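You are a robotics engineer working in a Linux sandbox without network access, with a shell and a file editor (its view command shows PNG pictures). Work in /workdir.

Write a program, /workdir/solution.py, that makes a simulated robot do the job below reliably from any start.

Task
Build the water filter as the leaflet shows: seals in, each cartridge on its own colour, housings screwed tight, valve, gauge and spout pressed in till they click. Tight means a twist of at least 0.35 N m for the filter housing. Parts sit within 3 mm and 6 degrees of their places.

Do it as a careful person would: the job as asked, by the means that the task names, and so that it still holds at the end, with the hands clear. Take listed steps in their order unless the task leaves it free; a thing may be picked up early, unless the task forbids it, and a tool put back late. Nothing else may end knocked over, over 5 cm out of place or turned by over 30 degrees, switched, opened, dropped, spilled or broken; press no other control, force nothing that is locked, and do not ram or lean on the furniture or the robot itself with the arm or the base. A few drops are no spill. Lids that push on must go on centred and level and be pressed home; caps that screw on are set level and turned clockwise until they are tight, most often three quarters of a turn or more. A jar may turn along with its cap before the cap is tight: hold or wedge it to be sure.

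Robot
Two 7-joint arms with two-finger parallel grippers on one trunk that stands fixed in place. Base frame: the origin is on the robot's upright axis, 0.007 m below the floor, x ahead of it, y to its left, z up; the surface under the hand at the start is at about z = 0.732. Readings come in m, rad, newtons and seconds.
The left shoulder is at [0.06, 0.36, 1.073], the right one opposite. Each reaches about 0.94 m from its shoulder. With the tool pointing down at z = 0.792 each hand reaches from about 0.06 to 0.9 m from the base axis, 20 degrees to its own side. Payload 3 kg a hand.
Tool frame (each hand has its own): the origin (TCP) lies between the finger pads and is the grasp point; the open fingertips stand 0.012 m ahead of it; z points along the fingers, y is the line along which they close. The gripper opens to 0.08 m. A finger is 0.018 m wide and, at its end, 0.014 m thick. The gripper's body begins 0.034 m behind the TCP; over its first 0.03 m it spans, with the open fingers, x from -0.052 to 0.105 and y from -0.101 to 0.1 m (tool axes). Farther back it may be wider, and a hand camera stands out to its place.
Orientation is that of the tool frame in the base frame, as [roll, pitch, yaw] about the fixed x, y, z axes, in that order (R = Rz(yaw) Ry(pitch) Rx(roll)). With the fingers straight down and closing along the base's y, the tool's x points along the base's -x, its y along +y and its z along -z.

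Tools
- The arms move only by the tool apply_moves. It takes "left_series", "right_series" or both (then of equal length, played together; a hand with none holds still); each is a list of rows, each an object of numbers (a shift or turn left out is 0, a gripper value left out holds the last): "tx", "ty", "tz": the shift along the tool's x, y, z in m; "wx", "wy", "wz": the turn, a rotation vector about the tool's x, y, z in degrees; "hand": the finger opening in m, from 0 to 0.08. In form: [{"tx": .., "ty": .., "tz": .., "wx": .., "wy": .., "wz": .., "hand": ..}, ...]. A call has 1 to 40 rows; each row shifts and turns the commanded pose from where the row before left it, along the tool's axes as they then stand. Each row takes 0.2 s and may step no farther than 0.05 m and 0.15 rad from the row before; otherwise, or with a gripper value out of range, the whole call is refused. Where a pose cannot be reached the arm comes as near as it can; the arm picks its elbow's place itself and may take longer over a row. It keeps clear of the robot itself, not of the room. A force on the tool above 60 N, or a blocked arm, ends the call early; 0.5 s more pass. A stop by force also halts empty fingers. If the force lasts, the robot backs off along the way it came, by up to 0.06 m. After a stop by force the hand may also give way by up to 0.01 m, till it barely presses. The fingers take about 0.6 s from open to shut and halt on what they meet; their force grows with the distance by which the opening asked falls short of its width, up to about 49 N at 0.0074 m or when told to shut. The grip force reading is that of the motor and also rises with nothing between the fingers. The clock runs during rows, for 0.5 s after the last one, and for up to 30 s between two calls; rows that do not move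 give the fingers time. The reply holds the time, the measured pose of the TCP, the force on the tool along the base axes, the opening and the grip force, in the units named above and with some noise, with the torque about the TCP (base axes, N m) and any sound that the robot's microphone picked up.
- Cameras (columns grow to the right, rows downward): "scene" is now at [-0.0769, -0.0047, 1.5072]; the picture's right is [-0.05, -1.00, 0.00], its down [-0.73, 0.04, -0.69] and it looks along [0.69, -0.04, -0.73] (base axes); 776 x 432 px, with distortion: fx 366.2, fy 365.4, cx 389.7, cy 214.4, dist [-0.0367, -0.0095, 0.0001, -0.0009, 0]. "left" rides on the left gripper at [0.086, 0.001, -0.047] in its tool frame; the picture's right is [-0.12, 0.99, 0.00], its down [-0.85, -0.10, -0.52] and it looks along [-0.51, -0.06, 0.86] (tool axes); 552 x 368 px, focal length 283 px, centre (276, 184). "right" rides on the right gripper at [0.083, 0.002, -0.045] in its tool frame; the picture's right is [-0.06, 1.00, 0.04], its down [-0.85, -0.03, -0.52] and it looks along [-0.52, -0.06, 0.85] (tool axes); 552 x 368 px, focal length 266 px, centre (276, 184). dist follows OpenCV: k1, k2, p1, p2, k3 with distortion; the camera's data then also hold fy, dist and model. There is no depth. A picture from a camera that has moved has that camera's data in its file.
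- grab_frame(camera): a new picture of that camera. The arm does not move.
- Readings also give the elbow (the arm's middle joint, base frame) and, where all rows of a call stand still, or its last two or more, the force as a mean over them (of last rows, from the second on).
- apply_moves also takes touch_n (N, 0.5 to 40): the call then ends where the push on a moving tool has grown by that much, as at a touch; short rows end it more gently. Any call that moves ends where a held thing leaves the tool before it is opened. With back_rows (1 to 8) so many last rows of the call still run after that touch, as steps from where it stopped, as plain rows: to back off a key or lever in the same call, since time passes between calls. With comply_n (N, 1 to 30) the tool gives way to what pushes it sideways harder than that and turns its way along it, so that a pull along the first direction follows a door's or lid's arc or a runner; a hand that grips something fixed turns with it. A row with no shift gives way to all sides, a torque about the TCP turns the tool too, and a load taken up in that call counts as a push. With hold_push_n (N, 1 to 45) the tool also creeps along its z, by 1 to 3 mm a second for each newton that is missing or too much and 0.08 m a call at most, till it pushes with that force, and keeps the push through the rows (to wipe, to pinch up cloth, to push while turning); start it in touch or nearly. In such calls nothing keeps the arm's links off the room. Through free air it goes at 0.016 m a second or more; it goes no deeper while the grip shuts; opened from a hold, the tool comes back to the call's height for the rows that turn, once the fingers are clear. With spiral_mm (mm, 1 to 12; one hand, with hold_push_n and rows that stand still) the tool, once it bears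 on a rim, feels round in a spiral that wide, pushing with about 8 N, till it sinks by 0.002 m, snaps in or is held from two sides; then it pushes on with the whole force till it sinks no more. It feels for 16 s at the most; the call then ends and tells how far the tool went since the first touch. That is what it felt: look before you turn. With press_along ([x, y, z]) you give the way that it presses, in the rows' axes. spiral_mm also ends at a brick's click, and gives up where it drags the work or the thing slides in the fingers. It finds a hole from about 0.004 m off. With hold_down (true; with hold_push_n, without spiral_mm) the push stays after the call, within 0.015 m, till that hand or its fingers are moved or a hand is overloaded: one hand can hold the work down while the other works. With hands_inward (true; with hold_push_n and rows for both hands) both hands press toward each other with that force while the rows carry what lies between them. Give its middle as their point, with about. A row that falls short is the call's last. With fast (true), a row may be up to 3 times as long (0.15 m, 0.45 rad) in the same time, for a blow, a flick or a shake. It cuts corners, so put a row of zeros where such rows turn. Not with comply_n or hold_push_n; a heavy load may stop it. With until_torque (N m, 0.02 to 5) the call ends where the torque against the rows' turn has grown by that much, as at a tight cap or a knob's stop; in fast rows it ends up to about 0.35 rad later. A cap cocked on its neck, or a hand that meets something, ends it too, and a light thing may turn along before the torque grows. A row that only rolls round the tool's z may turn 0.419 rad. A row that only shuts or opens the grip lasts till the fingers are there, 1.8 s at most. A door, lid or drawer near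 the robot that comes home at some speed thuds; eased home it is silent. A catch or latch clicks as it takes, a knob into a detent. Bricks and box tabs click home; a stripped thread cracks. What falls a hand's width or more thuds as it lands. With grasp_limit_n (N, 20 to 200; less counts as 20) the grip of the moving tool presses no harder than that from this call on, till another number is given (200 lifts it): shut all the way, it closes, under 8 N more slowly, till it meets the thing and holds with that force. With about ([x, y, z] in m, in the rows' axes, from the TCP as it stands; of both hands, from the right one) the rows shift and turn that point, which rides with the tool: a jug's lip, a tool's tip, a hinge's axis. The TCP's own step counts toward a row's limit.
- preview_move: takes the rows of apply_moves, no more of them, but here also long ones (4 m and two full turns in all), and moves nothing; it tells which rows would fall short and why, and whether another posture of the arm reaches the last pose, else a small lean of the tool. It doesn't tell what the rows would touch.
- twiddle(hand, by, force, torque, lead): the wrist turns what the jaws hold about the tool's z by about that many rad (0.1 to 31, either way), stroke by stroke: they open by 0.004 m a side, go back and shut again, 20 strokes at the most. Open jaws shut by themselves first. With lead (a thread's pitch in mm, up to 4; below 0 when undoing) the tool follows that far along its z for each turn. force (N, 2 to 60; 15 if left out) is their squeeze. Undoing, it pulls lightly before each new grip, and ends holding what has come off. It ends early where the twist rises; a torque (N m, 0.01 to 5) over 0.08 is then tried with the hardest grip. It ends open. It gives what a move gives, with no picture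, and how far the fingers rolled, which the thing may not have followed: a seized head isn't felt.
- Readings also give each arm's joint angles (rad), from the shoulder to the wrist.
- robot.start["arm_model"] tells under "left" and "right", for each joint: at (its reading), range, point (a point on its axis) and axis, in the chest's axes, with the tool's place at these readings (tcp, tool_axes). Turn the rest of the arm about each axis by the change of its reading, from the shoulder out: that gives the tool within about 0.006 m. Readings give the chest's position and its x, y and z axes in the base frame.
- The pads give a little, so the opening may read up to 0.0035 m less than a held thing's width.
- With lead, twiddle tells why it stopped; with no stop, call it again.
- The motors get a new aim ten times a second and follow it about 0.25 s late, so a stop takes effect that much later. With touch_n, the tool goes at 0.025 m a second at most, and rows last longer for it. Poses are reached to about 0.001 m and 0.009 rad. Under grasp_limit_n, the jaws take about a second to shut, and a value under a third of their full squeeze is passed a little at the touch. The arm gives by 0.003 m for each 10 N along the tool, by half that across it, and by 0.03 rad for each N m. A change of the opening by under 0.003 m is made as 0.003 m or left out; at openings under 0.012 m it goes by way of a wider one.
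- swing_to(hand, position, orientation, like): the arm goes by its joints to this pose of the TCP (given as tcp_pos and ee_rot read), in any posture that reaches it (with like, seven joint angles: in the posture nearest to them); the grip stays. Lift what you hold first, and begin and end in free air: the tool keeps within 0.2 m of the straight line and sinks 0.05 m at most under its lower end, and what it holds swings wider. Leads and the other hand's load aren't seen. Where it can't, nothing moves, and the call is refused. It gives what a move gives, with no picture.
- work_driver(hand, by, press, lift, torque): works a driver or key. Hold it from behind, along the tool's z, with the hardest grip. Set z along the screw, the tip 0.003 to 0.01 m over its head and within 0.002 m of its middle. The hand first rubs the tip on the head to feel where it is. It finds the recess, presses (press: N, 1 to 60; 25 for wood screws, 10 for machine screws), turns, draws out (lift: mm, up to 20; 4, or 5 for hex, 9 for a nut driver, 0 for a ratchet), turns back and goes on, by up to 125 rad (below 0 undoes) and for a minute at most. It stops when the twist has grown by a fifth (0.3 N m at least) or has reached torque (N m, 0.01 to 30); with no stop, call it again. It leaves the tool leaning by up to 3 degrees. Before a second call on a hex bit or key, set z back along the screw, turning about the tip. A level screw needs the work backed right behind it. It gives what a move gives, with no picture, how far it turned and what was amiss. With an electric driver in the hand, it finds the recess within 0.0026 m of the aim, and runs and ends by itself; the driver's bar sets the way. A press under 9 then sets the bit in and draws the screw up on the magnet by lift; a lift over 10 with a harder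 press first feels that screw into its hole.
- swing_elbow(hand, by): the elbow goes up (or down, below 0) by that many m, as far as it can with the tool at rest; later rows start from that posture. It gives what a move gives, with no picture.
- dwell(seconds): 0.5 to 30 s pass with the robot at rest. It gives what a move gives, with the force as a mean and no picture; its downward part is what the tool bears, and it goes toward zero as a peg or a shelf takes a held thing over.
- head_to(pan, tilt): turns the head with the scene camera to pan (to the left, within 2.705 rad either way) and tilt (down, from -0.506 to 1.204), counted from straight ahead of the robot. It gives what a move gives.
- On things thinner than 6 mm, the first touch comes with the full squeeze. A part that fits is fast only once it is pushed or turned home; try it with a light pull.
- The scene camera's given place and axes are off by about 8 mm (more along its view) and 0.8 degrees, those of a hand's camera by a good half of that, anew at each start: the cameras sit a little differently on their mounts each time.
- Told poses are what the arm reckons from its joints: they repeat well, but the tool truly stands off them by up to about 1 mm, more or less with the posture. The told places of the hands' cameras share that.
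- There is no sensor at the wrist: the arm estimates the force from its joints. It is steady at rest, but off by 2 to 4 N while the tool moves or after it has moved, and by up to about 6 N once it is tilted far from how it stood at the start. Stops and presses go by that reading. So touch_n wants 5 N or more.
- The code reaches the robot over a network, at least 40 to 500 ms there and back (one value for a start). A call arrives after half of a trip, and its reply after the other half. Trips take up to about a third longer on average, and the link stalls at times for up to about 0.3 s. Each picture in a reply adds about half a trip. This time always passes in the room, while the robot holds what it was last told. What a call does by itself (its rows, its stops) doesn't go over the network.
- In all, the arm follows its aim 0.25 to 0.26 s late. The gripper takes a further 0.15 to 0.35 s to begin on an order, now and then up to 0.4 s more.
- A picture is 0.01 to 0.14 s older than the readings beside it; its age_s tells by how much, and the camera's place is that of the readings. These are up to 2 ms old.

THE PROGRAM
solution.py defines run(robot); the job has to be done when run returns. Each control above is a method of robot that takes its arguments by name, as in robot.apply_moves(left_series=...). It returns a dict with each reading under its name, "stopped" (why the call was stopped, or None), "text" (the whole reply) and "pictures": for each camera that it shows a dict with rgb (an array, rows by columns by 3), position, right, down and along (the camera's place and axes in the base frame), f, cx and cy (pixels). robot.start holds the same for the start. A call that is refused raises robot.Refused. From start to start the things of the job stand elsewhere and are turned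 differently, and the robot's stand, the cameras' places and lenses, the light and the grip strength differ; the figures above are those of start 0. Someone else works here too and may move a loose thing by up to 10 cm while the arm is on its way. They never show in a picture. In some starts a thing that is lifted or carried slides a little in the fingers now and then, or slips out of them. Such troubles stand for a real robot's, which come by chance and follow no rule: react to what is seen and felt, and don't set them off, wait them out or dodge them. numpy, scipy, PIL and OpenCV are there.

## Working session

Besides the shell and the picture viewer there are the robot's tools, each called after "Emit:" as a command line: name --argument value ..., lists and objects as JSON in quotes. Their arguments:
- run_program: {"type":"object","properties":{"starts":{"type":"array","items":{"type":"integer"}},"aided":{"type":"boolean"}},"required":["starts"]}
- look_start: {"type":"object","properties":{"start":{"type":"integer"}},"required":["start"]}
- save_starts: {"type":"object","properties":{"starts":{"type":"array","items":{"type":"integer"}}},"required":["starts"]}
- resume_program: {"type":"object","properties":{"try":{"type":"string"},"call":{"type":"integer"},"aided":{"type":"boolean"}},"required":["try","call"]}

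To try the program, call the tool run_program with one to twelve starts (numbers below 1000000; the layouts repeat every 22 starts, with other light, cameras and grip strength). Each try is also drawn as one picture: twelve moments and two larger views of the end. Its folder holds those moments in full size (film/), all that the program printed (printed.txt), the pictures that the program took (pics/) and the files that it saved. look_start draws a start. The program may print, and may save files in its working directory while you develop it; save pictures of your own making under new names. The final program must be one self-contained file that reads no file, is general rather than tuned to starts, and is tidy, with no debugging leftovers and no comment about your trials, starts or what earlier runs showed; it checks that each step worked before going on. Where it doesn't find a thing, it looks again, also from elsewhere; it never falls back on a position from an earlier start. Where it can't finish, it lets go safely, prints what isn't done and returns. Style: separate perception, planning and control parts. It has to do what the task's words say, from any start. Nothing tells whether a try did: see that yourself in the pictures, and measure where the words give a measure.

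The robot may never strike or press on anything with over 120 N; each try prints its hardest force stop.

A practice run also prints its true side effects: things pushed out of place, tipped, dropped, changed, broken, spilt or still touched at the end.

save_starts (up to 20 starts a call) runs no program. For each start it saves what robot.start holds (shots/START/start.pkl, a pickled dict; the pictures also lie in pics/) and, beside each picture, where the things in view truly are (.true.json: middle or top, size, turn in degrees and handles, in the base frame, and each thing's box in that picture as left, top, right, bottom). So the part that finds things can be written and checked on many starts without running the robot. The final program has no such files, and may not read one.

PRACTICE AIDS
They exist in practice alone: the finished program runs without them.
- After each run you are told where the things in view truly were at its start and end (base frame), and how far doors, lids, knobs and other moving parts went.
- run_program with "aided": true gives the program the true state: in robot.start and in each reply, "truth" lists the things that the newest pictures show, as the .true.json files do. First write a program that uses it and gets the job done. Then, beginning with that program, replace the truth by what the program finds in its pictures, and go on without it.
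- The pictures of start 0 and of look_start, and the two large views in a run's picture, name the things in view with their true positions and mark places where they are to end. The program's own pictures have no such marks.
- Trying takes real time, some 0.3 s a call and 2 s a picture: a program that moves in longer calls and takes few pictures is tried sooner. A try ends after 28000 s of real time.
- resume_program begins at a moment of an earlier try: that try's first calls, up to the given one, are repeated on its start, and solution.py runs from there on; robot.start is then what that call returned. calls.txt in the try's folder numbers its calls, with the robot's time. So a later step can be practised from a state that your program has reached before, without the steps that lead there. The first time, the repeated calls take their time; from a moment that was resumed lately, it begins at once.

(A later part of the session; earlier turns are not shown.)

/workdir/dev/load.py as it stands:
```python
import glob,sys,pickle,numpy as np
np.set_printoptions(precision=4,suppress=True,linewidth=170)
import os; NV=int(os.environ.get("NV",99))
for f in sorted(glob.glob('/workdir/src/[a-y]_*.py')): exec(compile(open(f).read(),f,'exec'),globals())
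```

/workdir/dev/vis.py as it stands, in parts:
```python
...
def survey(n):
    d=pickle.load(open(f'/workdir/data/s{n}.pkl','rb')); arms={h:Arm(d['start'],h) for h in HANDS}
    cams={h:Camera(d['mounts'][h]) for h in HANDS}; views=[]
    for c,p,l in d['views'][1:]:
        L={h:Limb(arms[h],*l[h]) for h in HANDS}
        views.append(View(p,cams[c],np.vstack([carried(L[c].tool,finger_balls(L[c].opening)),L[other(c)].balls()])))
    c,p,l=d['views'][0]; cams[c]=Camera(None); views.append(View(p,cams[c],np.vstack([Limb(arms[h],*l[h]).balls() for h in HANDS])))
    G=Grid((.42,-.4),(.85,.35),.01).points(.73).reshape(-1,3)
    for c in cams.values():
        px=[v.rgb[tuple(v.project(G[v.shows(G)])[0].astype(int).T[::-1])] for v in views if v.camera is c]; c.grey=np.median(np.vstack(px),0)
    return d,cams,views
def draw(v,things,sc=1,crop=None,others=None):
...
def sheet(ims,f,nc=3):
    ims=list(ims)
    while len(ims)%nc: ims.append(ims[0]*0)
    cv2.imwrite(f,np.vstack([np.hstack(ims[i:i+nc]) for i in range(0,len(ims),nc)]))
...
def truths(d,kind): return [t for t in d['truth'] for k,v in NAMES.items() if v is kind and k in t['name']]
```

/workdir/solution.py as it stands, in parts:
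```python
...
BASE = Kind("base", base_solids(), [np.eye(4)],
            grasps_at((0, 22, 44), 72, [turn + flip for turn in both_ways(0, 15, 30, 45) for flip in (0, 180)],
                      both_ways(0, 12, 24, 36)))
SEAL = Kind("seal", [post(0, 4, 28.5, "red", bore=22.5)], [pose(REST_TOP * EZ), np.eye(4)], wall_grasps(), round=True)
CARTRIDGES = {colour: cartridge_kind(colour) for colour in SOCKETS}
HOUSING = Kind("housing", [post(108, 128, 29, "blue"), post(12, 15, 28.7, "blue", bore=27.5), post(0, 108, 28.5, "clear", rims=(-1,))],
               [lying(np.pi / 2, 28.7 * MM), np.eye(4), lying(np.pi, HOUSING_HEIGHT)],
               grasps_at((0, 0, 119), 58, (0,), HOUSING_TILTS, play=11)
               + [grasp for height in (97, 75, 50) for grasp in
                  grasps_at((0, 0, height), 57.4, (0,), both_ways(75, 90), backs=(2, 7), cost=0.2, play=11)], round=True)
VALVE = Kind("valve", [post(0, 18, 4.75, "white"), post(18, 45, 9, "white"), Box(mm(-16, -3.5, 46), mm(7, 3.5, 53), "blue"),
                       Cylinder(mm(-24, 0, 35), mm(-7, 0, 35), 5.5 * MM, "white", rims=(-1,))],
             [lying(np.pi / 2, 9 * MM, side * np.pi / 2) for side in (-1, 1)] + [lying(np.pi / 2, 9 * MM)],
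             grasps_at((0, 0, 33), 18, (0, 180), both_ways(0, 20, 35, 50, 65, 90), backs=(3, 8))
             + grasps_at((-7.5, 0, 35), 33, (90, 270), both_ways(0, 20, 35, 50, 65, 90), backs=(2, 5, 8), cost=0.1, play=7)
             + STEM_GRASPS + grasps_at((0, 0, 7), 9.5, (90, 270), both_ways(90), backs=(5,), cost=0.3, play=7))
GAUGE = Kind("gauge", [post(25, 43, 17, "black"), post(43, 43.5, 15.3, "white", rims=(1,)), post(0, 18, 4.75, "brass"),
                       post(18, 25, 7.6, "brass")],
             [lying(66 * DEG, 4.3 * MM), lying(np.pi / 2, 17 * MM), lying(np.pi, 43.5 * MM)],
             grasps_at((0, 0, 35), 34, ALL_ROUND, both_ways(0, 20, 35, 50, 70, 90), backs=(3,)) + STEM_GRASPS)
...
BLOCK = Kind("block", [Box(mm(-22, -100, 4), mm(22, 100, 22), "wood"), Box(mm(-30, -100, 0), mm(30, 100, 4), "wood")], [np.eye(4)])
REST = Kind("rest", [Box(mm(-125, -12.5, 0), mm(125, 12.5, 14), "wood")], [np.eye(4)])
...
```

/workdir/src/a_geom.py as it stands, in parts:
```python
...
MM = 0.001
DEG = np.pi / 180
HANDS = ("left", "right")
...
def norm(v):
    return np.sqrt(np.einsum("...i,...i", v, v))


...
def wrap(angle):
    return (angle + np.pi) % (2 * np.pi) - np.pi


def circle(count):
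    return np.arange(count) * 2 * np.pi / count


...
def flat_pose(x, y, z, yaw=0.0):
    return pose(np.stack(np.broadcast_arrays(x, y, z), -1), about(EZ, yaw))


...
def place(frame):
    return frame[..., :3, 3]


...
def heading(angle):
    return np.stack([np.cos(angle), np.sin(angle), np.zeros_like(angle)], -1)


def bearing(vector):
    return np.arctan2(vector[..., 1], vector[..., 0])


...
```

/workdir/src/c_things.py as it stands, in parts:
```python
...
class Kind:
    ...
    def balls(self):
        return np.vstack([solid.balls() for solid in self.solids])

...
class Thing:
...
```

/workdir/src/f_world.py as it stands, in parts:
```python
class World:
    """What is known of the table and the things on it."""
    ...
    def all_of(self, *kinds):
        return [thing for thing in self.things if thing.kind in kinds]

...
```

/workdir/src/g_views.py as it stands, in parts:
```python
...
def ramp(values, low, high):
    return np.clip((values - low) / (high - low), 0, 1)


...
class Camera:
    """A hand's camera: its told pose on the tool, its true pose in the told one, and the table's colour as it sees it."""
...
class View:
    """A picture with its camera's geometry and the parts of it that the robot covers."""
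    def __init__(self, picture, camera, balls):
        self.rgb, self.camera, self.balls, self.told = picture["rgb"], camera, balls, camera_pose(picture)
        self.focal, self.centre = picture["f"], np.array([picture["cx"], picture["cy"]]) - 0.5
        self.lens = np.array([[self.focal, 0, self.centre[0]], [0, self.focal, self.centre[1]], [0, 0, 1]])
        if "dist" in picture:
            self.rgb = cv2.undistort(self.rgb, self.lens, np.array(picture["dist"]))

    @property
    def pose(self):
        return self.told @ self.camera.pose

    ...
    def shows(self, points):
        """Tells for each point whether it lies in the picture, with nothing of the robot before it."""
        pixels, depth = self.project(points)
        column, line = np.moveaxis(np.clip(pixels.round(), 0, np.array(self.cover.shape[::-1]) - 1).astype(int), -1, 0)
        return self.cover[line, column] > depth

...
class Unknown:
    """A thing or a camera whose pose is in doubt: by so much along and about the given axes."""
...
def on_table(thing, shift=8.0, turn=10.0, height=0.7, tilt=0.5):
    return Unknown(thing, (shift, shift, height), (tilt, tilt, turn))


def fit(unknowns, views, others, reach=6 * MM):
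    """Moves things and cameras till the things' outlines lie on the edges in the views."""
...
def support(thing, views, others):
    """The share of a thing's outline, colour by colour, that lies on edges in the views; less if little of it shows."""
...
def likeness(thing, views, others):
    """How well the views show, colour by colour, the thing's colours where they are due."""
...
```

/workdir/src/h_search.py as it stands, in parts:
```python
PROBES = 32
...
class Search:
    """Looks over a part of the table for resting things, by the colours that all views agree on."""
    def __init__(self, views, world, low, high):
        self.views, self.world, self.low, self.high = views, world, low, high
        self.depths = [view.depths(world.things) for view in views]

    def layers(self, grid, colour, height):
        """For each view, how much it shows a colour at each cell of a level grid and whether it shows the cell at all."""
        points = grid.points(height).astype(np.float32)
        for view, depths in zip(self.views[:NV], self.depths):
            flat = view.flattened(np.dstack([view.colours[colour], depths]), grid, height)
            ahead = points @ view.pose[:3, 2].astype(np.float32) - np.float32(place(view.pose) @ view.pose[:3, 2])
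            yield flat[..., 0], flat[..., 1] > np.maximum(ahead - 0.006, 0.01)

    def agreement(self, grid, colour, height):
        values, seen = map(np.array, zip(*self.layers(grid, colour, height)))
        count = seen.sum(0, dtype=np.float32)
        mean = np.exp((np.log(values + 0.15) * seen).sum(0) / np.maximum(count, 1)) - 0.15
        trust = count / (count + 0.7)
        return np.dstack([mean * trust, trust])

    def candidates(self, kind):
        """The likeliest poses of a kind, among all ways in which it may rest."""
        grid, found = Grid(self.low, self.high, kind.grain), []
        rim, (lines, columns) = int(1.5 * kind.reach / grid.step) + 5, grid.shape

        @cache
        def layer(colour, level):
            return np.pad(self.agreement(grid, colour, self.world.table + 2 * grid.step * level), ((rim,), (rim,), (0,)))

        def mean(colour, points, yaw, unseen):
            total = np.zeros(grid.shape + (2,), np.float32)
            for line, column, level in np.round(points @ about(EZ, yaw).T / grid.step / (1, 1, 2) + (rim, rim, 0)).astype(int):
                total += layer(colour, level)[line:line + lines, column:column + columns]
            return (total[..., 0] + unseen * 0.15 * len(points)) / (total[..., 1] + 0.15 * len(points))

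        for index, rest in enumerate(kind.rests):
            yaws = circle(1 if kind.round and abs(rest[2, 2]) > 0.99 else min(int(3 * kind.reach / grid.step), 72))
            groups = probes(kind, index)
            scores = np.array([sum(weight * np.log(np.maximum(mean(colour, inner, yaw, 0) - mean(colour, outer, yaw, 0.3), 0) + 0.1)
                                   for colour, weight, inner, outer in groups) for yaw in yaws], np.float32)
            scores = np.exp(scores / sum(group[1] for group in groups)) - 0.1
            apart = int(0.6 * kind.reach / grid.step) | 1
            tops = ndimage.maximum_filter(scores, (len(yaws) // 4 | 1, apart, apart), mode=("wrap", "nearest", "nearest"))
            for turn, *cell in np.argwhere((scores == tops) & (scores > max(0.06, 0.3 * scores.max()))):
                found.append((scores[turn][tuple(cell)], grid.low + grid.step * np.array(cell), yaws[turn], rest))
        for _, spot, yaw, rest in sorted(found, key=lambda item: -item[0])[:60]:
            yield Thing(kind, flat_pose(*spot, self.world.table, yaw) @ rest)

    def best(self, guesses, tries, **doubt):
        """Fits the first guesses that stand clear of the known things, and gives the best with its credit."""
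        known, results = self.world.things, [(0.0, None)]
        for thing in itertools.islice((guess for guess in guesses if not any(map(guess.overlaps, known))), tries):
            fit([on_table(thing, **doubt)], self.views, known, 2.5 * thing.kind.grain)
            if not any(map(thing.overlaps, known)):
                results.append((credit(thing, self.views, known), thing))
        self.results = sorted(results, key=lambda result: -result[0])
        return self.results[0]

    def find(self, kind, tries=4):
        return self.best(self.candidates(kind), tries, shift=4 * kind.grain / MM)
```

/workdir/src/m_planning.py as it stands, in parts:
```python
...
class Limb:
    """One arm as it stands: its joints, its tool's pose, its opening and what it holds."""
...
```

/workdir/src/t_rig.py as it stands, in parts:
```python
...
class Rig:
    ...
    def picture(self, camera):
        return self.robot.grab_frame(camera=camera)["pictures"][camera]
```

```bash
cd /workdir && python - <<'E'
p='/workdir/src/h_search.py'; s=open(p).read()
s=s.replace("self.views[:NV]","self.views")
s=s.replace('''        for _, spot, yaw, rest in sorted(found, key=lambda item: -item[0])[:60]:
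            yield Thing(kind, flat_pose(*spot, self.world.table, yaw) @ rest)
''','''        return [(score, Thing(kind, flat_pose(*spot, self.world.table, yaw) @ rest))
                for score, spot, yaw, rest in sorted(found, key=lambda item: -item[0])[:60]]
''')
s=s.replace('''        for thing in itertools.islice((guess for guess in guesses if not any(map(guess.overlaps, known))), tries):''','''        for score, thing in itertools.islice((guess for guess in guesses if not any(map(guess[1].overlaps, known))), tries):
            thing.score=score''')
open(p,'w').write(s)
p='/workdir/src/g_views.py'; s=open(p).read()
s=s.replace('''        if "dist" in picture:
            self.rgb = cv2.undistort(self.rgb, self.lens, np.array(picture["dist"]))
''','')
open(p,'w').write(s)
p='/workdir/dev/vis.py'; s=open(p).read()
s=s.replace("""    c,p,l=d['views'][0]; cams[c]=Camera(None); views.append(View(p,cams[c],np.vstack([Limb(arms[h],*l[h]).balls() for h in HANDS])))\n""","")
open(p,'w').write(s)
E
cd dev; cat > p2.py <<'E'
from vis import *
for n in map(int,sys.argv[1:]):
    d,cams,views=survey(n); w=World(.727); t0=time.time()
    S=Search(views,w,(.22,-.85),(1.15,.85))
    s,base=S.best(S.candidates(BASE),2,shift=15,height=12)
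    for r in (15,5): fit([on_table(base,15,8,12,.2)]+[Unknown(cams[h],3,.3) for h in HANDS],views,[],r*MM)
    tb=truths(d,BASE)[0]; w.table=base.pose[2,3]; w.things.append(base)
    T=truths(d,LEAFLET)
    S=Search(views,w,(.22,-1.),(1.25,1.)); s,t=S.find(LEAFLET,8)
    e=lambda t:1e3*min([(norm(place(t.pose)[:2]-x['centre'][:2])+.2*abs(wrap(bearing(t.pose[:3,0])-x['yaw']*DEG))) for x in T]+[.999])
    print(n,'leaf   ',' '.join('%.2f/%.2f:%3.0f'%(t.score,s,e(t)) for s,t in sorted(S.results[:-1],key=lambda r:-r[0]*r[1].score)[:5]))
    for s,t in sorted(S.results[:-1],key=lambda r:-r[0]*r[1].score)[:2]: w.things.append(t)
    for kind,k in ((BLOCK,1),(REST,1),(HOUSING,3),(SEAL,3),*[(c,1) for c in CARTRIDGES.values()],(VALVE,1),(GAUGE,1)):
        t1=time.time(); S=Search(views,w,(.22,-.72),(1.05,.65)); S.find(kind,k+3); T=np.array([t['centre'] for t in truths(d,kind)]+[[9,9,9]])
        R=[r for r in S.results if r[1]]
        print(n,kind.name[:7].ljust(7),' '.join('%.2f/%.2f:%3.0f'%(t.score,s,min(999,1e3*norm(T-t.middle).min())) for s,t in R),'t%.1f'%(time.time()-t1))
        for s,t in R:
            if len(w.all_of(kind))<k and not any(map(t.overlaps,w.things)): w.things.append(t)
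E
export OMP_NUM_THREADS=1; python p2.py $(seq 0 10) > o1.txt & python p2.py $(seq 11 21) > o2.txt; wait; cat o1.txt o2.txt > o.txt; for k in leaf block rest housing seal; do grep $k o.txt; done
```

```text
0 leaf    0.68/0.81:  1 0.33/0.63:475 0.24/0.46:475 0.25/0.39:486 0.23/0.27:908
1 leaf    0.72/0.80:999 0.32/0.60:999 0.26/0.22:999 0.30/0.17:999 0.26/0.15:999
2 leaf    0.73/0.79:  2 0.32/0.77:551 0.41/0.30:872 0.42/0.28:475 0.28/0.17:850
3 leaf    0.54/0.81:  1 0.36/0.87:550 0.31/0.42:789 0.29/0.20:483 0.25/0.22:803
4 leaf    0.43/0.69:  2 0.27/0.65:499 0.17/0.42:999 0.19/0.16:474 0.18/0.12:999
5 leaf    0.64/0.73:  2 0.28/0.61:568 0.29/0.16:857 0.27/0.12:481 0.27/0.04:611
6 leaf    0.68/0.85:  1 0.38/0.69:593 0.39/0.14:999 0.34/0.14:456 0.26/0.13:524
7 leaf    0.48/0.68:  4 0.32/0.56:  3 0.25/0.16:452 0.22/0.14:708 0.26/0.09:403
8 leaf    0.54/0.72:  2 0.28/0.34:227 0.24/0.38:112 0.26/0.30:  3 0.27/0.15:633
9 leaf    0.71/0.79:  2 0.30/0.45:  2 0.35/0.25:700 0.27/0.25:470 0.24/0.10:448
10 leaf    0.67/0.81:999 0.34/0.71:999 0.30/0.18:999 0.34/0.14:999 0.26/0.16:999
11 leaf    0.70/0.83:  2 0.34/0.85:549 0.32/0.29:780 0.31/0.19:897 0.24/0.23:482
12 leaf    0.62/0.61:  4 0.35/0.67:579 0.35/0.17:461 0.26/0.20:664 0.24/0.14:803
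13 leaf    0.30/0.39:  4 0.24/0.29:781 0.19/0.30:478 0.19/0.16:181 0.21/0.12:653
14 leaf    0.53/0.62:  2 0.24/0.60:582 0.29/0.17:532 0.17/0.22:274 0.25/0.14:480
15 leaf    0.73/0.84:  2 0.30/0.74:562 0.39/0.38:472 0.33/0.38:466 0.32/0.18:999
16 leaf    0.52/0.73:  2 0.27/0.52:551 0.30/0.12:681 0.23/0.07:732 0.22/0.06:999
17 leaf    0.67/0.87:  3 0.29/0.36:477 0.29/0.33:879 0.26/0.20:615 0.27/0.16:469
18 leaf    0.71/0.75:  1 0.32/0.62:507 0.33/0.28:473 0.25/0.31:805 0.34/0.17:708
19 leaf    0.75/0.72:  2 0.37/0.59:  2 0.34/0.41:629 0.24/0.32:259 0.24/0.16:464
20 leaf    0.67/0.67:  6 0.25/0.36:566 0.24/0.36:113 0.26/0.18:639 0.22/0.13:484
21 leaf    0.62/0.79:  4 0.32/0.82:495 0.30/0.46:717 0.32/0.21:477 0.33/0.19:880
0 block   0.63/0.60:  7 0.56/0.60:  7 0.50/0.38: 57 0.47/0.07:263 t0.7
1 block   0.60/0.54:  5 0.58/0.54:  5 0.48/0.07:339 0.49/0.05:268 t0.7
2 block   0.59/0.55:  4 0.60/0.55:  4 0.47/0.07:275 0.45/0.07:348 t0.8
3 block   0.54/0.63:  3 0.53/0.23:  5 0.36/0.08:380 0.38/0.06:300 t0.8
4 block   0.60/0.58:  2 0.62/0.58:  2 0.46/0.09:414 0.47/0.07:344 t0.8
5 block   0.67/0.43:  4 0.65/0.43:  4 0.39/0.09:372 0.39/0.05:332 t0.7
6 block   0.68/0.65:  4 0.64/0.65:  4 0.45/0.29: 66 0.41/0.08:256 t0.8
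7 block   0.58/0.48:  7 0.58/0.48:  7 0.42/0.22: 64 0.37/0.08:373 t0.8
8 block   0.64/0.58:  3 0.64/0.58:  3 0.40/0.08:280 0.42/0.07:332 t0.9
9 block   0.58/0.62:  4 0.63/0.62:  4 0.49/0.31: 46 0.43/0.09:252 t0.8
10 block   0.62/0.67:  3 0.64/0.48: 16 0.35/0.10:459 0.41/0.05:382 t0.7
11 block   0.58/0.65:  4 0.59/0.65:  4 0.42/0.09:402 0.42/0.08:326 t0.8
12 block   0.55/0.39:  6 0.54/0.39:  6 0.35/0.10:454 0.36/0.05:424 t0.7
13 block   0.57/0.55:  7 0.59/0.55:  7 0.45/0.33: 46 0.38/0.10:294 t0.7
14 block   0.57/0.47:  7 0.55/0.38: 24 0.33/0.07:351 0.33/0.07:292 t0.6
15 block   0.54/0.56:  2 0.60/0.55:  2 0.48/0.28: 52 0.45/0.28: 59 t0.8
16 block   0.59/0.58:  7 0.59/0.47: 11 0.41/0.09:337 0.41/0.08:400 t0.7
17 block   0.43/0.56:999 0.42/0.10:999 0.39/0.08:999 0.42/0.08:999 t0.8
18 block   0.68/0.67:  4 0.68/0.67:  4 0.43/0.08:341 0.39/0.08:328 t0.7
19 block   0.65/0.57:  4 0.58/0.57:  4 0.46/0.29: 49 0.43/0.09:352 t0.7
20 block   0.63/0.52:  4 0.58/0.52:  4 0.39/0.09:303 0.41/0.08:272 t0.7
21 block   0.61/0.58:  6 0.58/0.58:  6 0.41/0.11:212 0.41/0.08:249 t0.7
0 rest    0.64/0.62:  4 0.60/0.62:  4 0.61/0.44: 43 0.39/0.19:118 t0.5
1 rest    0.54/0.53:  3 0.53/0.53:  3 0.52/0.32: 56 0.37/0.17:113 t0.4
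2 rest    0.47/0.45:  8 0.48/0.45:  8 0.48/0.23: 60 0.31/0.02: 65 t0.6
3 rest    0.39/0.48:  1 0.42/0.41:  8 0.36/0.38: 30 0.27/0.14:115 t0.5
4 rest    0.51/0.53:  3 0.53/0.53:  3 0.51/0.25: 67 0.34/0.20: 99 t0.6
5 rest    0.61/0.41:  8 0.57/0.35: 17 0.25/0.10:147 0.26/0.01: 99 t0.5
6 rest    0.51/0.43: 14 0.51/0.32: 49 0.32/0.21:115 0.30/0.03:478 t0.7
7 rest    0.58/0.47:  5 0.52/0.43: 16 0.35/0.12:119 0.22/0.03:415 t0.6
8 rest    0.59/0.55:  0 0.62/0.55:  0 0.53/0.37: 56 0.27/0.02: 36 t0.7
9 rest    0.59/0.52:  2 0.59/0.42: 18 0.36/0.15:121 0.26/0.03: 32 t0.7
10 rest    0.52/0.40: 18 0.49/0.26: 50 0.31/0.17:110 0.28/0.09:126 t0.5
11 rest    0.54/0.51:  2 0.55/0.44:  9 0.53/0.25: 52 0.36/0.21:109 t0.5
12 rest    0.49/0.40:  3 0.45/0.22: 50 0.28/0.03: 59 t0.5
13 rest    0.52/0.50:  5 0.53/0.50:  5 0.22/0.02:577 0.23/0.02:555 t0.6
14 rest    0.52/0.29: 10 0.50/0.27: 10 0.49/0.21: 57 0.48/0.17: 59 t0.5
15 rest    0.53/0.50:  1 0.54/0.50:  1 0.54/0.34: 39 0.40/0.22: 90 t0.6
16 rest    0.60/0.53:  5 0.60/0.43: 20 0.40/0.23:116 0.29/0.03:415 t0.5
17 rest    0.41/0.35: 11 0.46/0.33: 23 0.37/0.24: 76 0.32/0.03:562 t0.5
18 rest    0.54/0.50:  1 0.54/0.45: 10 0.49/0.33: 66 0.51/0.32: 57 t0.5
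19 rest    0.55/0.48:  9 0.57/0.48:  9 0.52/0.30: 66 0.52/0.29: 65 t0.7
20 rest    0.53/0.50:  1 0.51/0.50:  1 0.52/0.41: 41 0.51/0.35: 35 t0.5
21 rest    0.41/0.47:  3 0.45/0.47:  3 0.35/0.28: 74 0.42/0.27: 61 t0.4
0 housing 0.53/0.34:  4 0.48/0.32:  4 0.42/0.24:  4 0.20/0.09:  6 0.27/0.04: 44 0.24/0.01: 38 t1.4
1 housing 0.65/0.32:  2 0.44/0.31:  4 0.40/0.27:  5 0.18/0.09:  6 0.35/0.08:  6 0.20/0.05: 52 t1.6
2 housing 0.51/0.32:  3 0.47/0.29:  3 0.39/0.22:  3 0.20/0.08:  7 0.18/0.02: 50 0.21/0.01: 48 t1.5
3 housing 0.38/0.32:  4 0.63/0.28:  5 0.33/0.25:  2 0.47/0.08:  4 0.33/0.01: 38 0.24/0.01: 51 t1.4
4 housing 0.48/0.27:  4 0.46/0.27:  3 0.42/0.25:  3 0.28/0.03: 52 0.28/0.01: 49 0.28/0.00:871 t1.3
5 housing 0.47/0.31:  7 0.33/0.24:  7 0.42/0.20:  7 0.32/0.04: 51 0.42/0.01: 58 0.25/0.00: 46 t1.4
6 housing 0.31/0.44:  2 0.48/0.40:  1 0.47/0.37:  2 0.33/0.04: 61 0.36/0.03: 88 0.27/0.01: 31 t1.3
7 housing 0.39/0.28:  4 0.38/0.20:  4 0.31/0.17:  6 0.17/0.04: 58 0.27/0.01: 34 0.23/0.01: 29 t1.3
8 housing 0.47/0.41:  2 0.47/0.37:  3 0.39/0.26:  2 0.22/0.07: 68 0.20/0.04: 49 0.28/0.00: 46 t1.3
9 housing 0.46/0.29:  3 0.42/0.26:  2 0.40/0.26:  2 0.20/0.05: 46 0.21/0.03: 60 0.21/0.02: 52 t1.4
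10 housing 0.70/0.32:  5 0.40/0.25:  3 0.38/0.20:  2 0.38/0.20:  3 0.20/0.09: 73 0.18/0.06:  5 t1.4
11 housing 0.48/0.43:  2 0.72/0.39:  3 0.50/0.37:  3 0.32/0.11:  5 0.27/0.01: 55 0.27/0.01: 48 t1.5
12 housing 0.67/0.28:  6 0.43/0.24:  4 0.42/0.17:  5 0.42/0.12:  3 0.24/0.03: 62 0.23/0.02: 46 t1.4
13 housing 0.66/0.31:  2 0.42/0.28:  6 0.35/0.16:  7 0.39/0.12:  8 0.18/0.01: 51 0.20/0.01: 67 t1.5
14 housing 0.40/0.34:  4 0.70/0.31:  2 0.43/0.25:  5 0.35/0.07:  9 0.25/0.01: 93 0.23/0.01: 39 t1.4
15 housing 0.39/0.29:  4 0.36/0.26:  3 0.42/0.25:  4 0.18/0.06: 80 0.19/0.01: 23 0.19/0.00:702 t1.4
16 housing 0.43/0.37:  5 0.46/0.37:  5 0.50/0.34:  4 0.23/0.05: 55 0.21/0.02: 51 0.23/0.00: 47 t1.4
17 housing 0.49/0.32:  2 0.49/0.29:  4 0.46/0.29:  3 0.21/0.10:  5 0.20/0.01: 47 0.22/0.01: 50 t1.5
18 housing 0.64/0.33:  4 0.42/0.32:  3 0.48/0.31:  2 0.41/0.15:  5 0.29/0.05: 58 0.21/0.04: 49 t1.4
19 housing 0.46/0.34:  2 0.40/0.28:  3 0.43/0.27:  4 0.19/0.04: 63 0.19/0.04: 62 0.23/0.01: 54 t1.4
20 housing 0.51/0.37:  3 0.49/0.36:  2 0.45/0.31:  2 0.27/0.05: 58 0.29/0.02: 51 0.24/0.01: 32 t1.4
21 housing 0.37/0.29:  4 0.42/0.26:  3 0.42/0.20:  3 0.23/0.02: 55 0.21/0.01: 50 0.28/0.01: 51 t1.4
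0 seal    0.68/0.76:  4 0.71/0.73:  4 0.66/0.70:  4 0.09/0.03:254 0.09/0.02: 54 t0.4
1 seal    0.60/0.76:  2 0.58/0.73:  2 0.55/0.70:  2 0.08/0.04:272 0.09/0.03:264 t0.4
2 seal    0.61/0.77:  1 0.62/0.77:  1 0.59/0.73:  1 0.13/0.03:195 0.10/0.03:213 t0.4
3 seal    0.50/0.67:  1 0.52/0.67:  1 0.50/0.63:  1 0.10/0.02: 53 0.09/0.02: 53 t0.5
4 seal    0.56/0.74:  3 0.57/0.73:  3 0.52/0.72:  3 t0.4
5 seal    0.66/0.61:  7 0.70/0.59:  7 0.56/0.42:  8 0.09/0.03:203 0.09/0.03:209 0.10/0.02: 51 t0.4
6 seal    0.62/0.77:  1 0.60/0.74:  1 0.67/0.74:  1 0.08/0.04:228 0.11/0.02: 54 t0.6
7 seal    0.63/0.80:  5 0.63/0.77:  5 0.54/0.57:  5 0.09/0.04:236 0.06/0.01: 55 t0.6
8 seal    0.71/0.76:  1 0.72/0.75:  1 0.66/0.71:  1 0.10/0.04:275 t0.4
9 seal    0.65/0.78:  1 0.65/0.74:  1 0.65/0.74:  1 0.08/0.03:266 t0.5
10 seal    0.55/0.76:  1 0.56/0.75:  1 0.51/0.70:  2 0.11/0.02: 53 t0.3
11 seal    0.61/0.82:  2 0.66/0.80:  1 0.61/0.74:  1 0.14/0.03:253 0.14/0.02: 52 0.09/0.02: 53 t0.4
12 seal    0.59/0.68:  3 0.42/0.59:  3 0.43/0.41:  4 0.11/0.03:162 0.08/0.02: 51 0.09/0.01: 49 t0.4
13 seal    0.59/0.64:  5 0.56/0.54:  5 0.55/0.53:  5 0.09/0.07:185 0.08/0.06:500 0.06/0.04:204 t0.6
14 seal    0.60/0.51:  6 0.49/0.47:  6 0.61/0.43:  5 0.15/0.03:254 0.08/0.02: 55 t0.4
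15 seal    0.59/0.81:  2 0.59/0.72:  2 0.56/0.69:  2 0.09/0.05:331 0.11/0.02: 52 0.09/0.02: 52 t0.5
16 seal    0.75/0.87:  4 0.72/0.79:  4 0.70/0.75:  4 0.15/0.03:155 t0.4
17 seal    0.55/0.81:  1 0.57/0.80:  2 0.58/0.80:  1 0.18/0.07:220 0.13/0.05:220 t0.4
18 seal    0.65/0.78:  1 0.60/0.73:  1 0.64/0.70:  1 0.08/0.02:287 0.12/0.02: 50 0.10/0.01: 49 t0.5
19 seal    0.68/0.71:  2 0.69/0.69:  3 0.66/0.66:  2 0.11/0.04:297 0.09/0.01: 49 t0.5
20 seal    0.66/0.73:  1 0.66/0.73:  1 0.60/0.69:  1 0.11/0.03:229 0.06/0.01: 43 t0.4
21 seal    0.48/0.64:  3 0.51/0.61:  3 0.53/0.58:  3 0.08/0.04: 52 0.12/0.04:291 t0.4
```

```bash
cd /workdir/dev; for k in white black valve gauge; do grep $k o.txt | cut -c1-52 > k_$k.txt; done; paste k_white.txt k_black.txt; paste k_valve.txt k_gauge.txt; grep orange o.txt | cut -c10-38 | paste - - - -; rm k_*.txt
```

```text
0 white c 0.45/0.17:367 0.48/0.16:362 0.41/0.08:161 	0 black c 0.29/0.31:446 0.29/0.14: 45 0.31/0.09:488 
1 white c 0.44/0.19:268 0.40/0.16:268 0.41/0.14:300 	1 black c 0.30/0.14:340 0.27/0.14: 43 0.27/0.13: 39 
2 white c 0.42/0.13:434 t1.1	2 black c 0.42/0.31:685 0.38/0.09:720 0.37/0.08:748 
3 white c 0.48/0.56:304 0.38/0.22:256 0.38/0.10:310 	3 black c 0.32/0.20:346 0.32/0.20:351 0.32/0.13: 32 
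4 white c 0.28/0.24:179 0.31/0.07:500 0.32/0.07:487 	4 black c 0.34/0.11: 32 0.33/0.11:285 0.34/0.02:645 
5 white c 0.48/0.42:203 0.45/0.41:207 0.45/0.17:340 	5 black c 0.39/0.29:363 0.32/0.18:361 0.33/0.12: 40 
6 white c 0.50/0.52:308 0.43/0.20:233 0.43/0.18:239 	6 black c 0.43/0.23:334 0.40/0.19:309 0.41/0.11:258 
7 white c 0.33/0.56:236 0.35/0.21:319 0.36/0.13:294 	7 black c 0.32/0.40:580 0.33/0.09: 37 0.36/0.07:555 
8 white c 0.45/0.26:753 0.43/0.26:791 0.46/0.25:825 	8 black c 0.38/0.35:646 0.34/0.33:765 0.35/0.22:691 
9 white c 0.44/0.48:483 0.44/0.44:401 0.41/0.21:431 	9 black c 0.30/0.40:565 0.35/0.40:565 0.32/0.34:694 
10 white c 0.52/0.37:473 0.46/0.22:403 0.44/0.13:472	10 black c 0.28/0.12:604 0.30/0.10:604 0.26/0.09:615
11 white c 0.53/0.38:282 0.58/0.37:283 0.49/0.25:238	11 black c 0.34/0.30:502 0.36/0.30:504 0.35/0.16: 33
12 white c 0.33/0.32:314 0.33/0.08:509 0.33/0.08:309	12 black c 0.35/0.33:633 0.39/0.26:282 0.35/0.20:618
13 white c 0.39/0.26:729 0.44/0.15:858 0.50/0.13:860	13 black c 0.33/0.18:584 0.34/0.16:384 0.35/0.12:770
14 white c 0.26/0.26:361 0.26/0.11:357 0.30/0.06:349	14 black c 0.47/0.11:508 0.40/0.07:529 0.43/0.06:503
15 white c 0.43/0.30:599 0.40/0.11:336 0.41/0.11:607	15 black c 0.29/0.19:440 0.27/0.18:505 0.38/0.10:568
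16 white c 0.30/0.50:  4 0.29/0.45:548 0.32/0.30:472	16 black c 0.38/0.34:298 0.38/0.22:479 0.36/0.12:476
17 white c 0.39/0.25:104 0.38/0.18:105 0.40/0.12:335	17 black c 0.50/0.16:662 0.50/0.16:663 0.36/0.07:270
18 white c 0.48/0.65:323 0.48/0.60:352 0.52/0.54:278	18 black c 0.21/0.57:  1 0.22/0.12: 32 0.23/0.08:324
19 white c 0.46/0.69:381 0.42/0.68:293 0.43/0.66:350	19 black c 0.32/0.30:702 0.34/0.13:593 0.33/0.13:663
20 white c 0.37/0.39:363 0.37/0.37:210 0.38/0.34:102	20 black c 0.46/0.36:411 0.40/0.35:411 0.42/0.28:435
21 white c 0.32/0.57:258 0.33/0.51:353 0.37/0.49:177	21 black c 0.30/0.79:  3 0.31/0.15: 42 0.29/0.14: 42
0 valve   0.58/0.55:  3 0.38/0.31: 11 0.49/0.30: 17 	0 gauge   0.34/0.50:  3 0.37/0.23:  7 0.16/0.13:  6 
1 valve   0.41/0.31:  4 0.34/0.28: 10 0.39/0.26: 11 	1 gauge   0.14/0.21:  4 0.16/0.14:854 0.14/0.07:796 
2 valve   0.46/0.50:  2 0.40/0.31: 14 0.28/0.29: 10 	2 gauge   0.20/0.49:  2 0.15/0.05:372 0.14/0.04:518 
3 valve   0.52/0.53:  2 0.29/0.34: 13 0.45/0.32: 14 	3 gauge   0.23/0.47:  2 0.19/0.21:  7 0.20/0.16:970 
4 valve   0.36/0.47:  4 0.23/0.29: 15 0.31/0.28: 14 	4 gauge   0.20/0.23:  4 0.19/0.08:999 0.19/0.06:999 
5 valve   0.49/0.53:  8 0.45/0.30: 14 0.33/0.26: 18 	5 gauge   0.23/0.29:  8 0.19/0.11: 12 0.18/0.04:428 
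6 valve   0.61/0.54:  1 0.40/0.32: 11 0.51/0.30: 12 	6 gauge   0.34/0.56:  2 0.18/0.35:927 0.18/0.20:  7 
7 valve   0.51/0.42:  4 0.39/0.29: 11 0.45/0.26: 15 	7 gauge   0.16/0.10:480 0.17/0.08:927 0.18/0.07:946 
8 valve   0.59/0.61:  3 0.40/0.33: 12 0.46/0.30: 11 	8 gauge   0.20/0.09:974 0.20/0.08:913 0.19/0.04:760 
9 valve   0.57/0.69:  3 0.45/0.36: 12 0.50/0.35: 12 	9 gauge   0.33/0.53:  2 0.21/0.09:733 0.21/0.09:719 
10 valve   0.52/0.52:  3 0.44/0.32: 13 0.28/0.27: 13	10 gauge   0.33/0.31:  3 0.15/0.16:793 0.16/0.15:793
11 valve   0.63/0.65:  1 0.56/0.37: 17 0.43/0.37: 12	11 gauge   0.37/0.49:  2 0.22/0.21:  7 0.15/0.13:724
12 valve   0.38/0.26:  5 0.33/0.17: 12 0.27/0.16: 16	12 gauge   0.24/0.29:  6 0.22/0.17:  9 0.15/0.09:746
13 valve   0.46/0.41:  5 0.37/0.29:  8 0.38/0.22: 12	13 gauge   0.27/0.50:  5 0.34/0.26:929 0.26/0.16:969
14 valve   0.44/0.37:  5 0.27/0.27: 10 0.36/0.23: 17	14 gauge   0.26/0.42:  8 0.21/0.23:  2 0.17/0.03:808
15 valve   0.51/0.53:  3 0.22/0.40:669 0.42/0.34: 13	15 gauge   0.22/0.47:  3 0.17/0.10:480 0.20/0.10:765
16 valve   0.52/0.45:  3 0.43/0.28: 12 0.39/0.27:  9	16 gauge   0.32/0.56:  4 0.34/0.26:  4 0.26/0.11:352
17 valve   0.40/0.49:  2 0.24/0.27: 10 0.36/0.16: 14	17 gauge   0.18/0.48:  2 0.17/0.13:594 0.17/0.11:572
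18 valve   0.58/0.61:  2 0.49/0.33: 13 0.40/0.29: 12	18 gauge   0.31/0.51:  3 0.23/0.27:  5 0.16/0.16:615
19 valve   0.61/0.52:  4 0.45/0.38: 11 0.51/0.28: 10	19 gauge   0.34/0.56:  2 0.24/0.21:  6 0.17/0.11: 11
20 valve   0.55/0.54:  2 0.47/0.36: 12 0.46/0.29: 15	20 gauge   0.17/0.36:  3 0.18/0.27:566 0.23/0.22:  6
21 valve   0.39/0.40:  2 0.30/0.28: 11 0.35/0.24: 17	21 gauge   0.26/0.47:  4 0.29/0.22:  3 0.18/0.12:673
 0.43/0.77:  4 0.33/0.13: 46 	 0.40/0.70:  3 0.34/0.10: 43 	 0.36/0.73:  1 0.36/0.08: 31 	 0.32/0.72:  1 0.30/0.09: 37 
 0.44/0.74:  3 0.30/0.14: 41 	 0.40/0.41:  8 0.29/0.09: 37 	 0.47/0.75:  1 0.31/0.10: 44 	 0.33/0.70:  5 0.23/0.09: 47 
 0.32/0.74:  1 0.27/0.13: 42 	 0.37/0.79:  1 0.31/0.18: 43 	  0.38/0.71:  1 0.29/0.08: 34	  0.39/0.82:  1 0.32/0.16: 44
  0.38/0.49:  4 0.29/0.08: 41	  0.40/0.70:  5 0.36/0.13: 40	  0.35/0.57:  4 0.31/0.13: 47	  0.47/0.07:393 0.37/0.06:371
  0.51/0.77:  4 0.32/0.10: 47	  0.39/0.79:  1 0.31/0.22: 43	  0.29/0.66:  1 0.29/0.09: 35	  0.39/0.74:  3 0.31/0.09: 44
  0.41/0.71:  2 0.27/0.07: 44	  0.37/0.70:  3 0.28/0.09: 45		
```

```bash
cd /workdir && python - <<'E'
p='/workdir/src/h_search.py'; s=open(p).read()
s=s.replace('''        mean = np.exp((np.log(values + 0.15) * seen).sum(0) / np.maximum(count, 1)) - 0.15
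        trust = count / (count + 0.7)
        return np.dstack([mean * trust, trust])
''','''        if colour == "table":
            value = (values * seen).max(0) * ramp(count, -0.5, min(len(self.views), 2))
        else:
            value = np.exp((np.log(values + 0.08) * seen).sum(0) / np.maximum(count, 1)) - 0.08
        trust = count / (count + 0.7)
        return np.dstack([value * trust, trust])
''')
s=s.replace('''            scores = np.exp(scores / sum(group[1] for group in groups)) - 0.1
''','''            scores = (np.exp(scores / sum(group[1] for group in groups)) - 0.1) * on_top
''')
s=s.replace('''        for index, rest in enumerate(kind.rests):
''','''        on_top = ramp(mean("table", 1.4 * kind.reach * heading(circle(PROBES)), 0, 0), 0, 0.25 if kind is LEAFLET else 0.6)
        for index, rest in enumerate(kind.rests):
''')
s=s.replace('''            for turn, *cell in np.argwhere((scores == tops) & (scores > max(0.06, 0.3 * scores.max()))):
                found.append((scores[turn][tuple(cell)], grid.low + grid.step * np.array(cell), yaws[turn], rest))
        return [(score, Thing(kind, flat_pose(*spot, self.world.table, yaw) @ rest))
                for score, spot, yaw, rest in sorted(found, key=lambda item: -item[0])[:60]]
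''','''            peaks = np.argwhere((scores == tops) & (scores > 0.06))
            for rank, peak in enumerate(sorted(map(tuple, peaks), key=lambda peak: -scores[peak])[:20]):
                frame = flat_pose(*(grid.low + grid.step * np.array(peak[1:])), self.world.table, yaws[peak[0]]) @ rest
                found.append((scores[peak] / (4 + rank + 2 * index), scores[peak], Thing(kind, frame)))
        return [guess[1:] for guess in sorted(found, key=lambda guess: -guess[0])]
''')
open(p,'w').write(s)
E
cd dev; sed -i 's/S.find(kind,k+3)/S.find(kind,k+4)/' p2.py
export OMP_NUM_THREADS=1; python p2.py $(seq 0 10) > o1.txt & python p2.py $(seq 11 21) > o2.txt; wait; cat o1.txt o2.txt > o.txt; for k in white black orange valve gauge leaf; do grep $k o.txt | sed 's/ c / /; s/  */ /g' | cut -c1-35 > k_$k.txt; done; paste k_white.txt k_black.txt k_orange.txt; paste k_valve.txt k_gauge.txt k_leaf.txt; rm k_*.txt
```

```text
0 white 0.26/0.46: 4 0.42/0.17:367 	0 black 0.20/0.79: 4 0.29/0.31:446 	0 orange 0.46/0.77: 4 0.34/0.13: 46
1 white 0.46/0.41:363 0.45/0.19:268	1 black 0.21/0.62: 2 0.28/0.28:358 	1 orange 0.42/0.70: 3 0.34/0.10: 43
2 white 0.20/0.17:339 0.42/0.13:495	2 black 0.43/0.31:685 0.27/0.10: 14	2 orange 0.38/0.73: 1 0.37/0.11: 38
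3 white 0.25/0.57: 2 0.48/0.56:304 	3 black 0.33/0.21:350 0.33/0.20:346	3 orange 0.34/0.72: 1 0.29/0.10: 40
4 white 0.18/0.36: 3 0.31/0.07:487 	4 black 0.23/0.73: 3 0.22/0.13:332 	4 orange 0.47/0.74: 3 0.30/0.11: 41
5 white 0.43/0.17:340 0.32/0.09:391	5 black 0.40/0.29:363 0.22/0.14:188	5 orange 0.42/0.41: 8 0.30/0.07: 34
6 white 0.25/0.55: 1 0.49/0.52:308 	6 black 0.25/0.75: 1 0.44/0.23:334 	6 orange 0.50/0.75: 1 0.31/0.10: 44
7 white 0.25/0.40: 5 0.33/0.24:421 	7 black 0.29/0.62: 5 0.17/0.27:611 	7 orange 0.35/0.70: 5 0.23/0.10: 44
8 white 0.34/0.67: 1 0.17/0.12:476 	8 black 0.34/0.33:765 0.23/0.23: 15	8 orange 0.32/0.73: 1 0.28/0.15: 41
9 white 0.28/0.57: 1 0.45/0.48:483 	9 black 0.23/0.68: 1 0.30/0.34:694 	9 orange 0.40/0.79: 1 0.31/0.18: 43
10 white 0.41/0.57:438 0.22/0.56: 2	10 black 0.23/0.75: 1 0.22/0.18:619	10 orange 0.40/0.71: 1 0.29/0.12: 4
11 white 0.51/0.34:285 0.57/0.33:28	11 black 0.34/0.30:502 0.37/0.30:50	11 orange 0.43/0.82: 1 0.33/0.16: 4
12 white 0.34/0.32:314 0.32/0.31:27	12 black 0.35/0.27:580 0.35/0.20:61	12 orange 0.40/0.49: 4 0.27/0.10: 4
13 white 0.40/0.26:729 0.39/0.15:86	13 black 0.27/0.75: 6 0.18/0.16:447	13 orange 0.41/0.70: 5 0.35/0.13: 4
14 white 0.17/0.20:237 0.15/0.15:32	14 black 0.32/0.56: 6 0.33/0.15:341	14 orange 0.38/0.57: 4 0.31/0.13: 4
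15 white 0.44/0.30:599 0.21/0.19:27	15 black 0.20/0.68: 2 0.16/0.19:639	15 orange 0.23/0.69: 2 0.34/0.08:38
16 white 0.31/0.50: 4 0.29/0.45:548	16 black 0.27/0.74: 4 0.18/0.16:603	16 orange 0.54/0.77: 4 0.31/0.10: 4
17 white 0.38/0.18:105 0.39/0.13:29	17 black 0.28/0.82: 1 0.33/0.19: 44	17 orange 0.41/0.79: 1 0.31/0.22: 4
18 white 0.49/0.65:323 0.49/0.60:35	18 black 0.23/0.57: 1 0.22/0.12: 34	18 orange 0.31/0.66: 1 0.28/0.09: 3
19 white 0.46/0.69:381 0.44/0.66:35	19 black 0.34/0.16:596 0.32/0.15:59	19 orange 0.41/0.74: 3 0.31/0.09: 4
20 white 0.35/0.40:363 0.40/0.34:10	20 black 0.27/0.74: 1 0.30/0.14: 43	20 orange 0.43/0.71: 2 0.26/0.10: 4
21 white 0.37/0.49:177 0.26/0.41: 3	21 black 0.32/0.79: 3 0.22/0.16:158	21 orange 0.40/0.70: 3 0.29/0.09: 4
0 valve 0.58/0.55: 3 0.38/0.31: 11 	0 gauge 0.33/0.50: 3 0.37/0.23: 7 0	0 leaf 0.68/0.81: 1 0.33/0.63:475 0
1 valve 0.40/0.31: 4 0.33/0.28: 10 	1 gauge 0.13/0.30: 4 0.16/0.14:854 	1 leaf 0.73/0.80:999 0.32/0.60:999 
2 valve 0.46/0.50: 2 0.27/0.29: 9 0	2 gauge 0.19/0.49: 2 0.14/0.06:370 	2 leaf 0.73/0.79: 2 0.32/0.77:551 0
3 valve 0.52/0.53: 2 0.30/0.34: 13 	3 gauge 0.22/0.47: 2 0.18/0.21: 7 0	3 leaf 0.54/0.81: 1 0.36/0.87:550 0
4 valve 0.36/0.47: 4 0.23/0.29: 15 	4 gauge 0.20/0.23: 4 0.17/0.13:736 	4 leaf 0.43/0.69: 2 0.27/0.65:499 0
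5 valve 0.49/0.53: 8 0.46/0.30: 14 	5 gauge 0.23/0.29: 8 0.18/0.11: 12 	5 leaf 0.65/0.73: 2 0.29/0.61:568 0
6 valve 0.62/0.54: 1 0.40/0.32: 11 	6 gauge 0.33/0.56: 2 0.17/0.20: 7 0	6 leaf 0.69/0.85: 1 0.38/0.69:593 0
7 valve 0.51/0.42: 4 0.38/0.29: 11 	7 gauge 0.13/0.30: 4 0.16/0.09:830 	7 leaf 0.48/0.68: 4 0.33/0.56: 3 0.
8 valve 0.60/0.64: 3 0.41/0.35: 12 	8 gauge 0.14/0.41: 2 0.18/0.21: 6 0	8 leaf 0.55/0.72: 2 0.29/0.41:628 0
9 valve 0.57/0.69: 3 0.44/0.36: 12 	9 gauge 0.31/0.53: 2 0.13/0.19: 6 0	9 leaf 0.71/0.79: 2 0.30/0.45: 2 0.
10 valve 0.52/0.52: 3 0.44/0.32: 13	10 gauge 0.33/0.31: 3 0.14/0.15:777	10 leaf 0.67/0.81:999 0.34/0.71:999
11 valve 0.63/0.65: 1 0.56/0.37: 17	11 gauge 0.36/0.49: 2 0.21/0.21: 7 	11 leaf 0.71/0.83: 2 0.34/0.85:549 
12 valve 0.37/0.26: 5 0.33/0.17: 12	12 gauge 0.23/0.29: 6 0.21/0.17: 9 	12 leaf 0.62/0.61: 4 0.35/0.67:579 
13 valve 0.45/0.41: 5 0.36/0.29: 8 	13 gauge 0.26/0.50: 5 0.14/0.26:929	13 leaf 0.27/0.39: 4 0.24/0.29:781 
14 valve 0.44/0.37: 5 0.26/0.27: 10	14 gauge 0.25/0.42: 8 0.20/0.23: 2 	14 leaf 0.53/0.62: 2 0.24/0.60:582 
15 valve 0.51/0.53: 3 0.42/0.34: 13	15 gauge 0.21/0.47: 3 0.16/0.11:538	15 leaf 0.73/0.84: 2 0.31/0.74:562 
16 valve 0.51/0.45: 3 0.42/0.28: 12	16 gauge 0.31/0.56: 4 0.33/0.26: 4 	16 leaf 0.52/0.73: 2 0.27/0.52:551 
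17 valve 0.39/0.49: 2 0.36/0.16: 14	17 gauge 0.17/0.48: 2 0.15/0.11:468	17 leaf 0.68/0.87: 3 0.30/0.36:477 
18 valve 0.58/0.61: 2 0.49/0.33: 13	18 gauge 0.29/0.51: 3 0.22/0.27: 5 	18 leaf 0.71/0.75: 1 0.32/0.62:507 
19 valve 0.61/0.52: 4 0.45/0.38: 11	19 gauge 0.33/0.56: 2 0.24/0.21: 6 	19 leaf 0.75/0.73: 2 0.37/0.59: 2 0
20 valve 0.55/0.54: 2 0.48/0.36: 12	20 gauge 0.17/0.36: 2 0.23/0.22: 6 	20 leaf 0.68/0.67: 6 0.24/0.36:113 
21 valve 0.39/0.40: 2 0.29/0.28: 11	21 gauge 0.26/0.47: 4 0.28/0.22: 3 	21 leaf 0.62/0.79: 4 0.33/0.82:495 
```

```bash
cd /workdir/dev; cat > p3.py <<'E'
from vis import *
ims=[]
for n,col in ((19,'white'),(18,'white'),(3,'white'),(2,'white'),(2,'black'),(11,'black'),(14,'white')):
    d,cams,views=survey(n); w=World(.727); t0=time.time()
    S=Search(views,w,(.22,-.85),(1.15,.85))
    s,base=S.best(S.candidates(BASE),2,shift=15,height=12)
    for r in (15,5): fit([on_table(base,15,8,12,.2)]+[Unknown(cams[h],3,.3) for h in HANDS],views,[],r*MM)
    w.table=base.pose[2,3]; w.things.append(base)
    S=Search(views,w,(.22,-1.),(1.25,1.)); s,t=S.find(LEAFLET,8)
    for s,t in sorted(S.results[:-1],key=lambda r:-r[0]*r[1].score)[:2]: w.things.append(t)
    K=CARTRIDGES[col]; S=Search(views,w,(.22,-.72),(1.05,.65)); s,t=S.find(K,5)
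    tt=Thing(K,flat_pose(*truths(d,K)[0]['centre'][:2],w.table)); fit([on_table(tt)],views,w.things)
    print(n,col,'false',support(t,views,w.things),likeness(t,views,w.things),'true',support(tt,views,w.things),likeness(tt,views,w.things))
    for x in (t,tt):
        vs=[v for v in views if v.shows(x.middle)][:4]; ims+=[draw(v,[x],2,(x.middle,100),w.things) for v in vs]+[np.zeros((200,200,3),np.uint8)]*(4-len(vs))
sheet(ims,'a.png',8)
E
python p3.py
```

```text
19 white false 0.7937458169101856 0.8716249397578081 true 0.7141269676242551 0.815755262828651
18 white false 0.6000282747498329 0.9975512708260963 true 0.5807961031742346 0.7253041844841555
3 white false 0.5696662879890131 0.9890133334694118 true 0.7327096536677568 0.7668030376964399
2 white false 0.1839041542092838 0.9441702373171819 true 0.6683092951860019 0.8109008094784077
2 black false 0.3137574787870559 0.998440527681226 true 0.7415738700743536 0.7281859272873207
11 black false 0.3222308339382018 0.9439656207540486 true 0.781154354238949 0.8627481739926397
14 white false 0.23143994752537791 0.88292463820602 true 0.4550158980614152 0.4270248012870293
```

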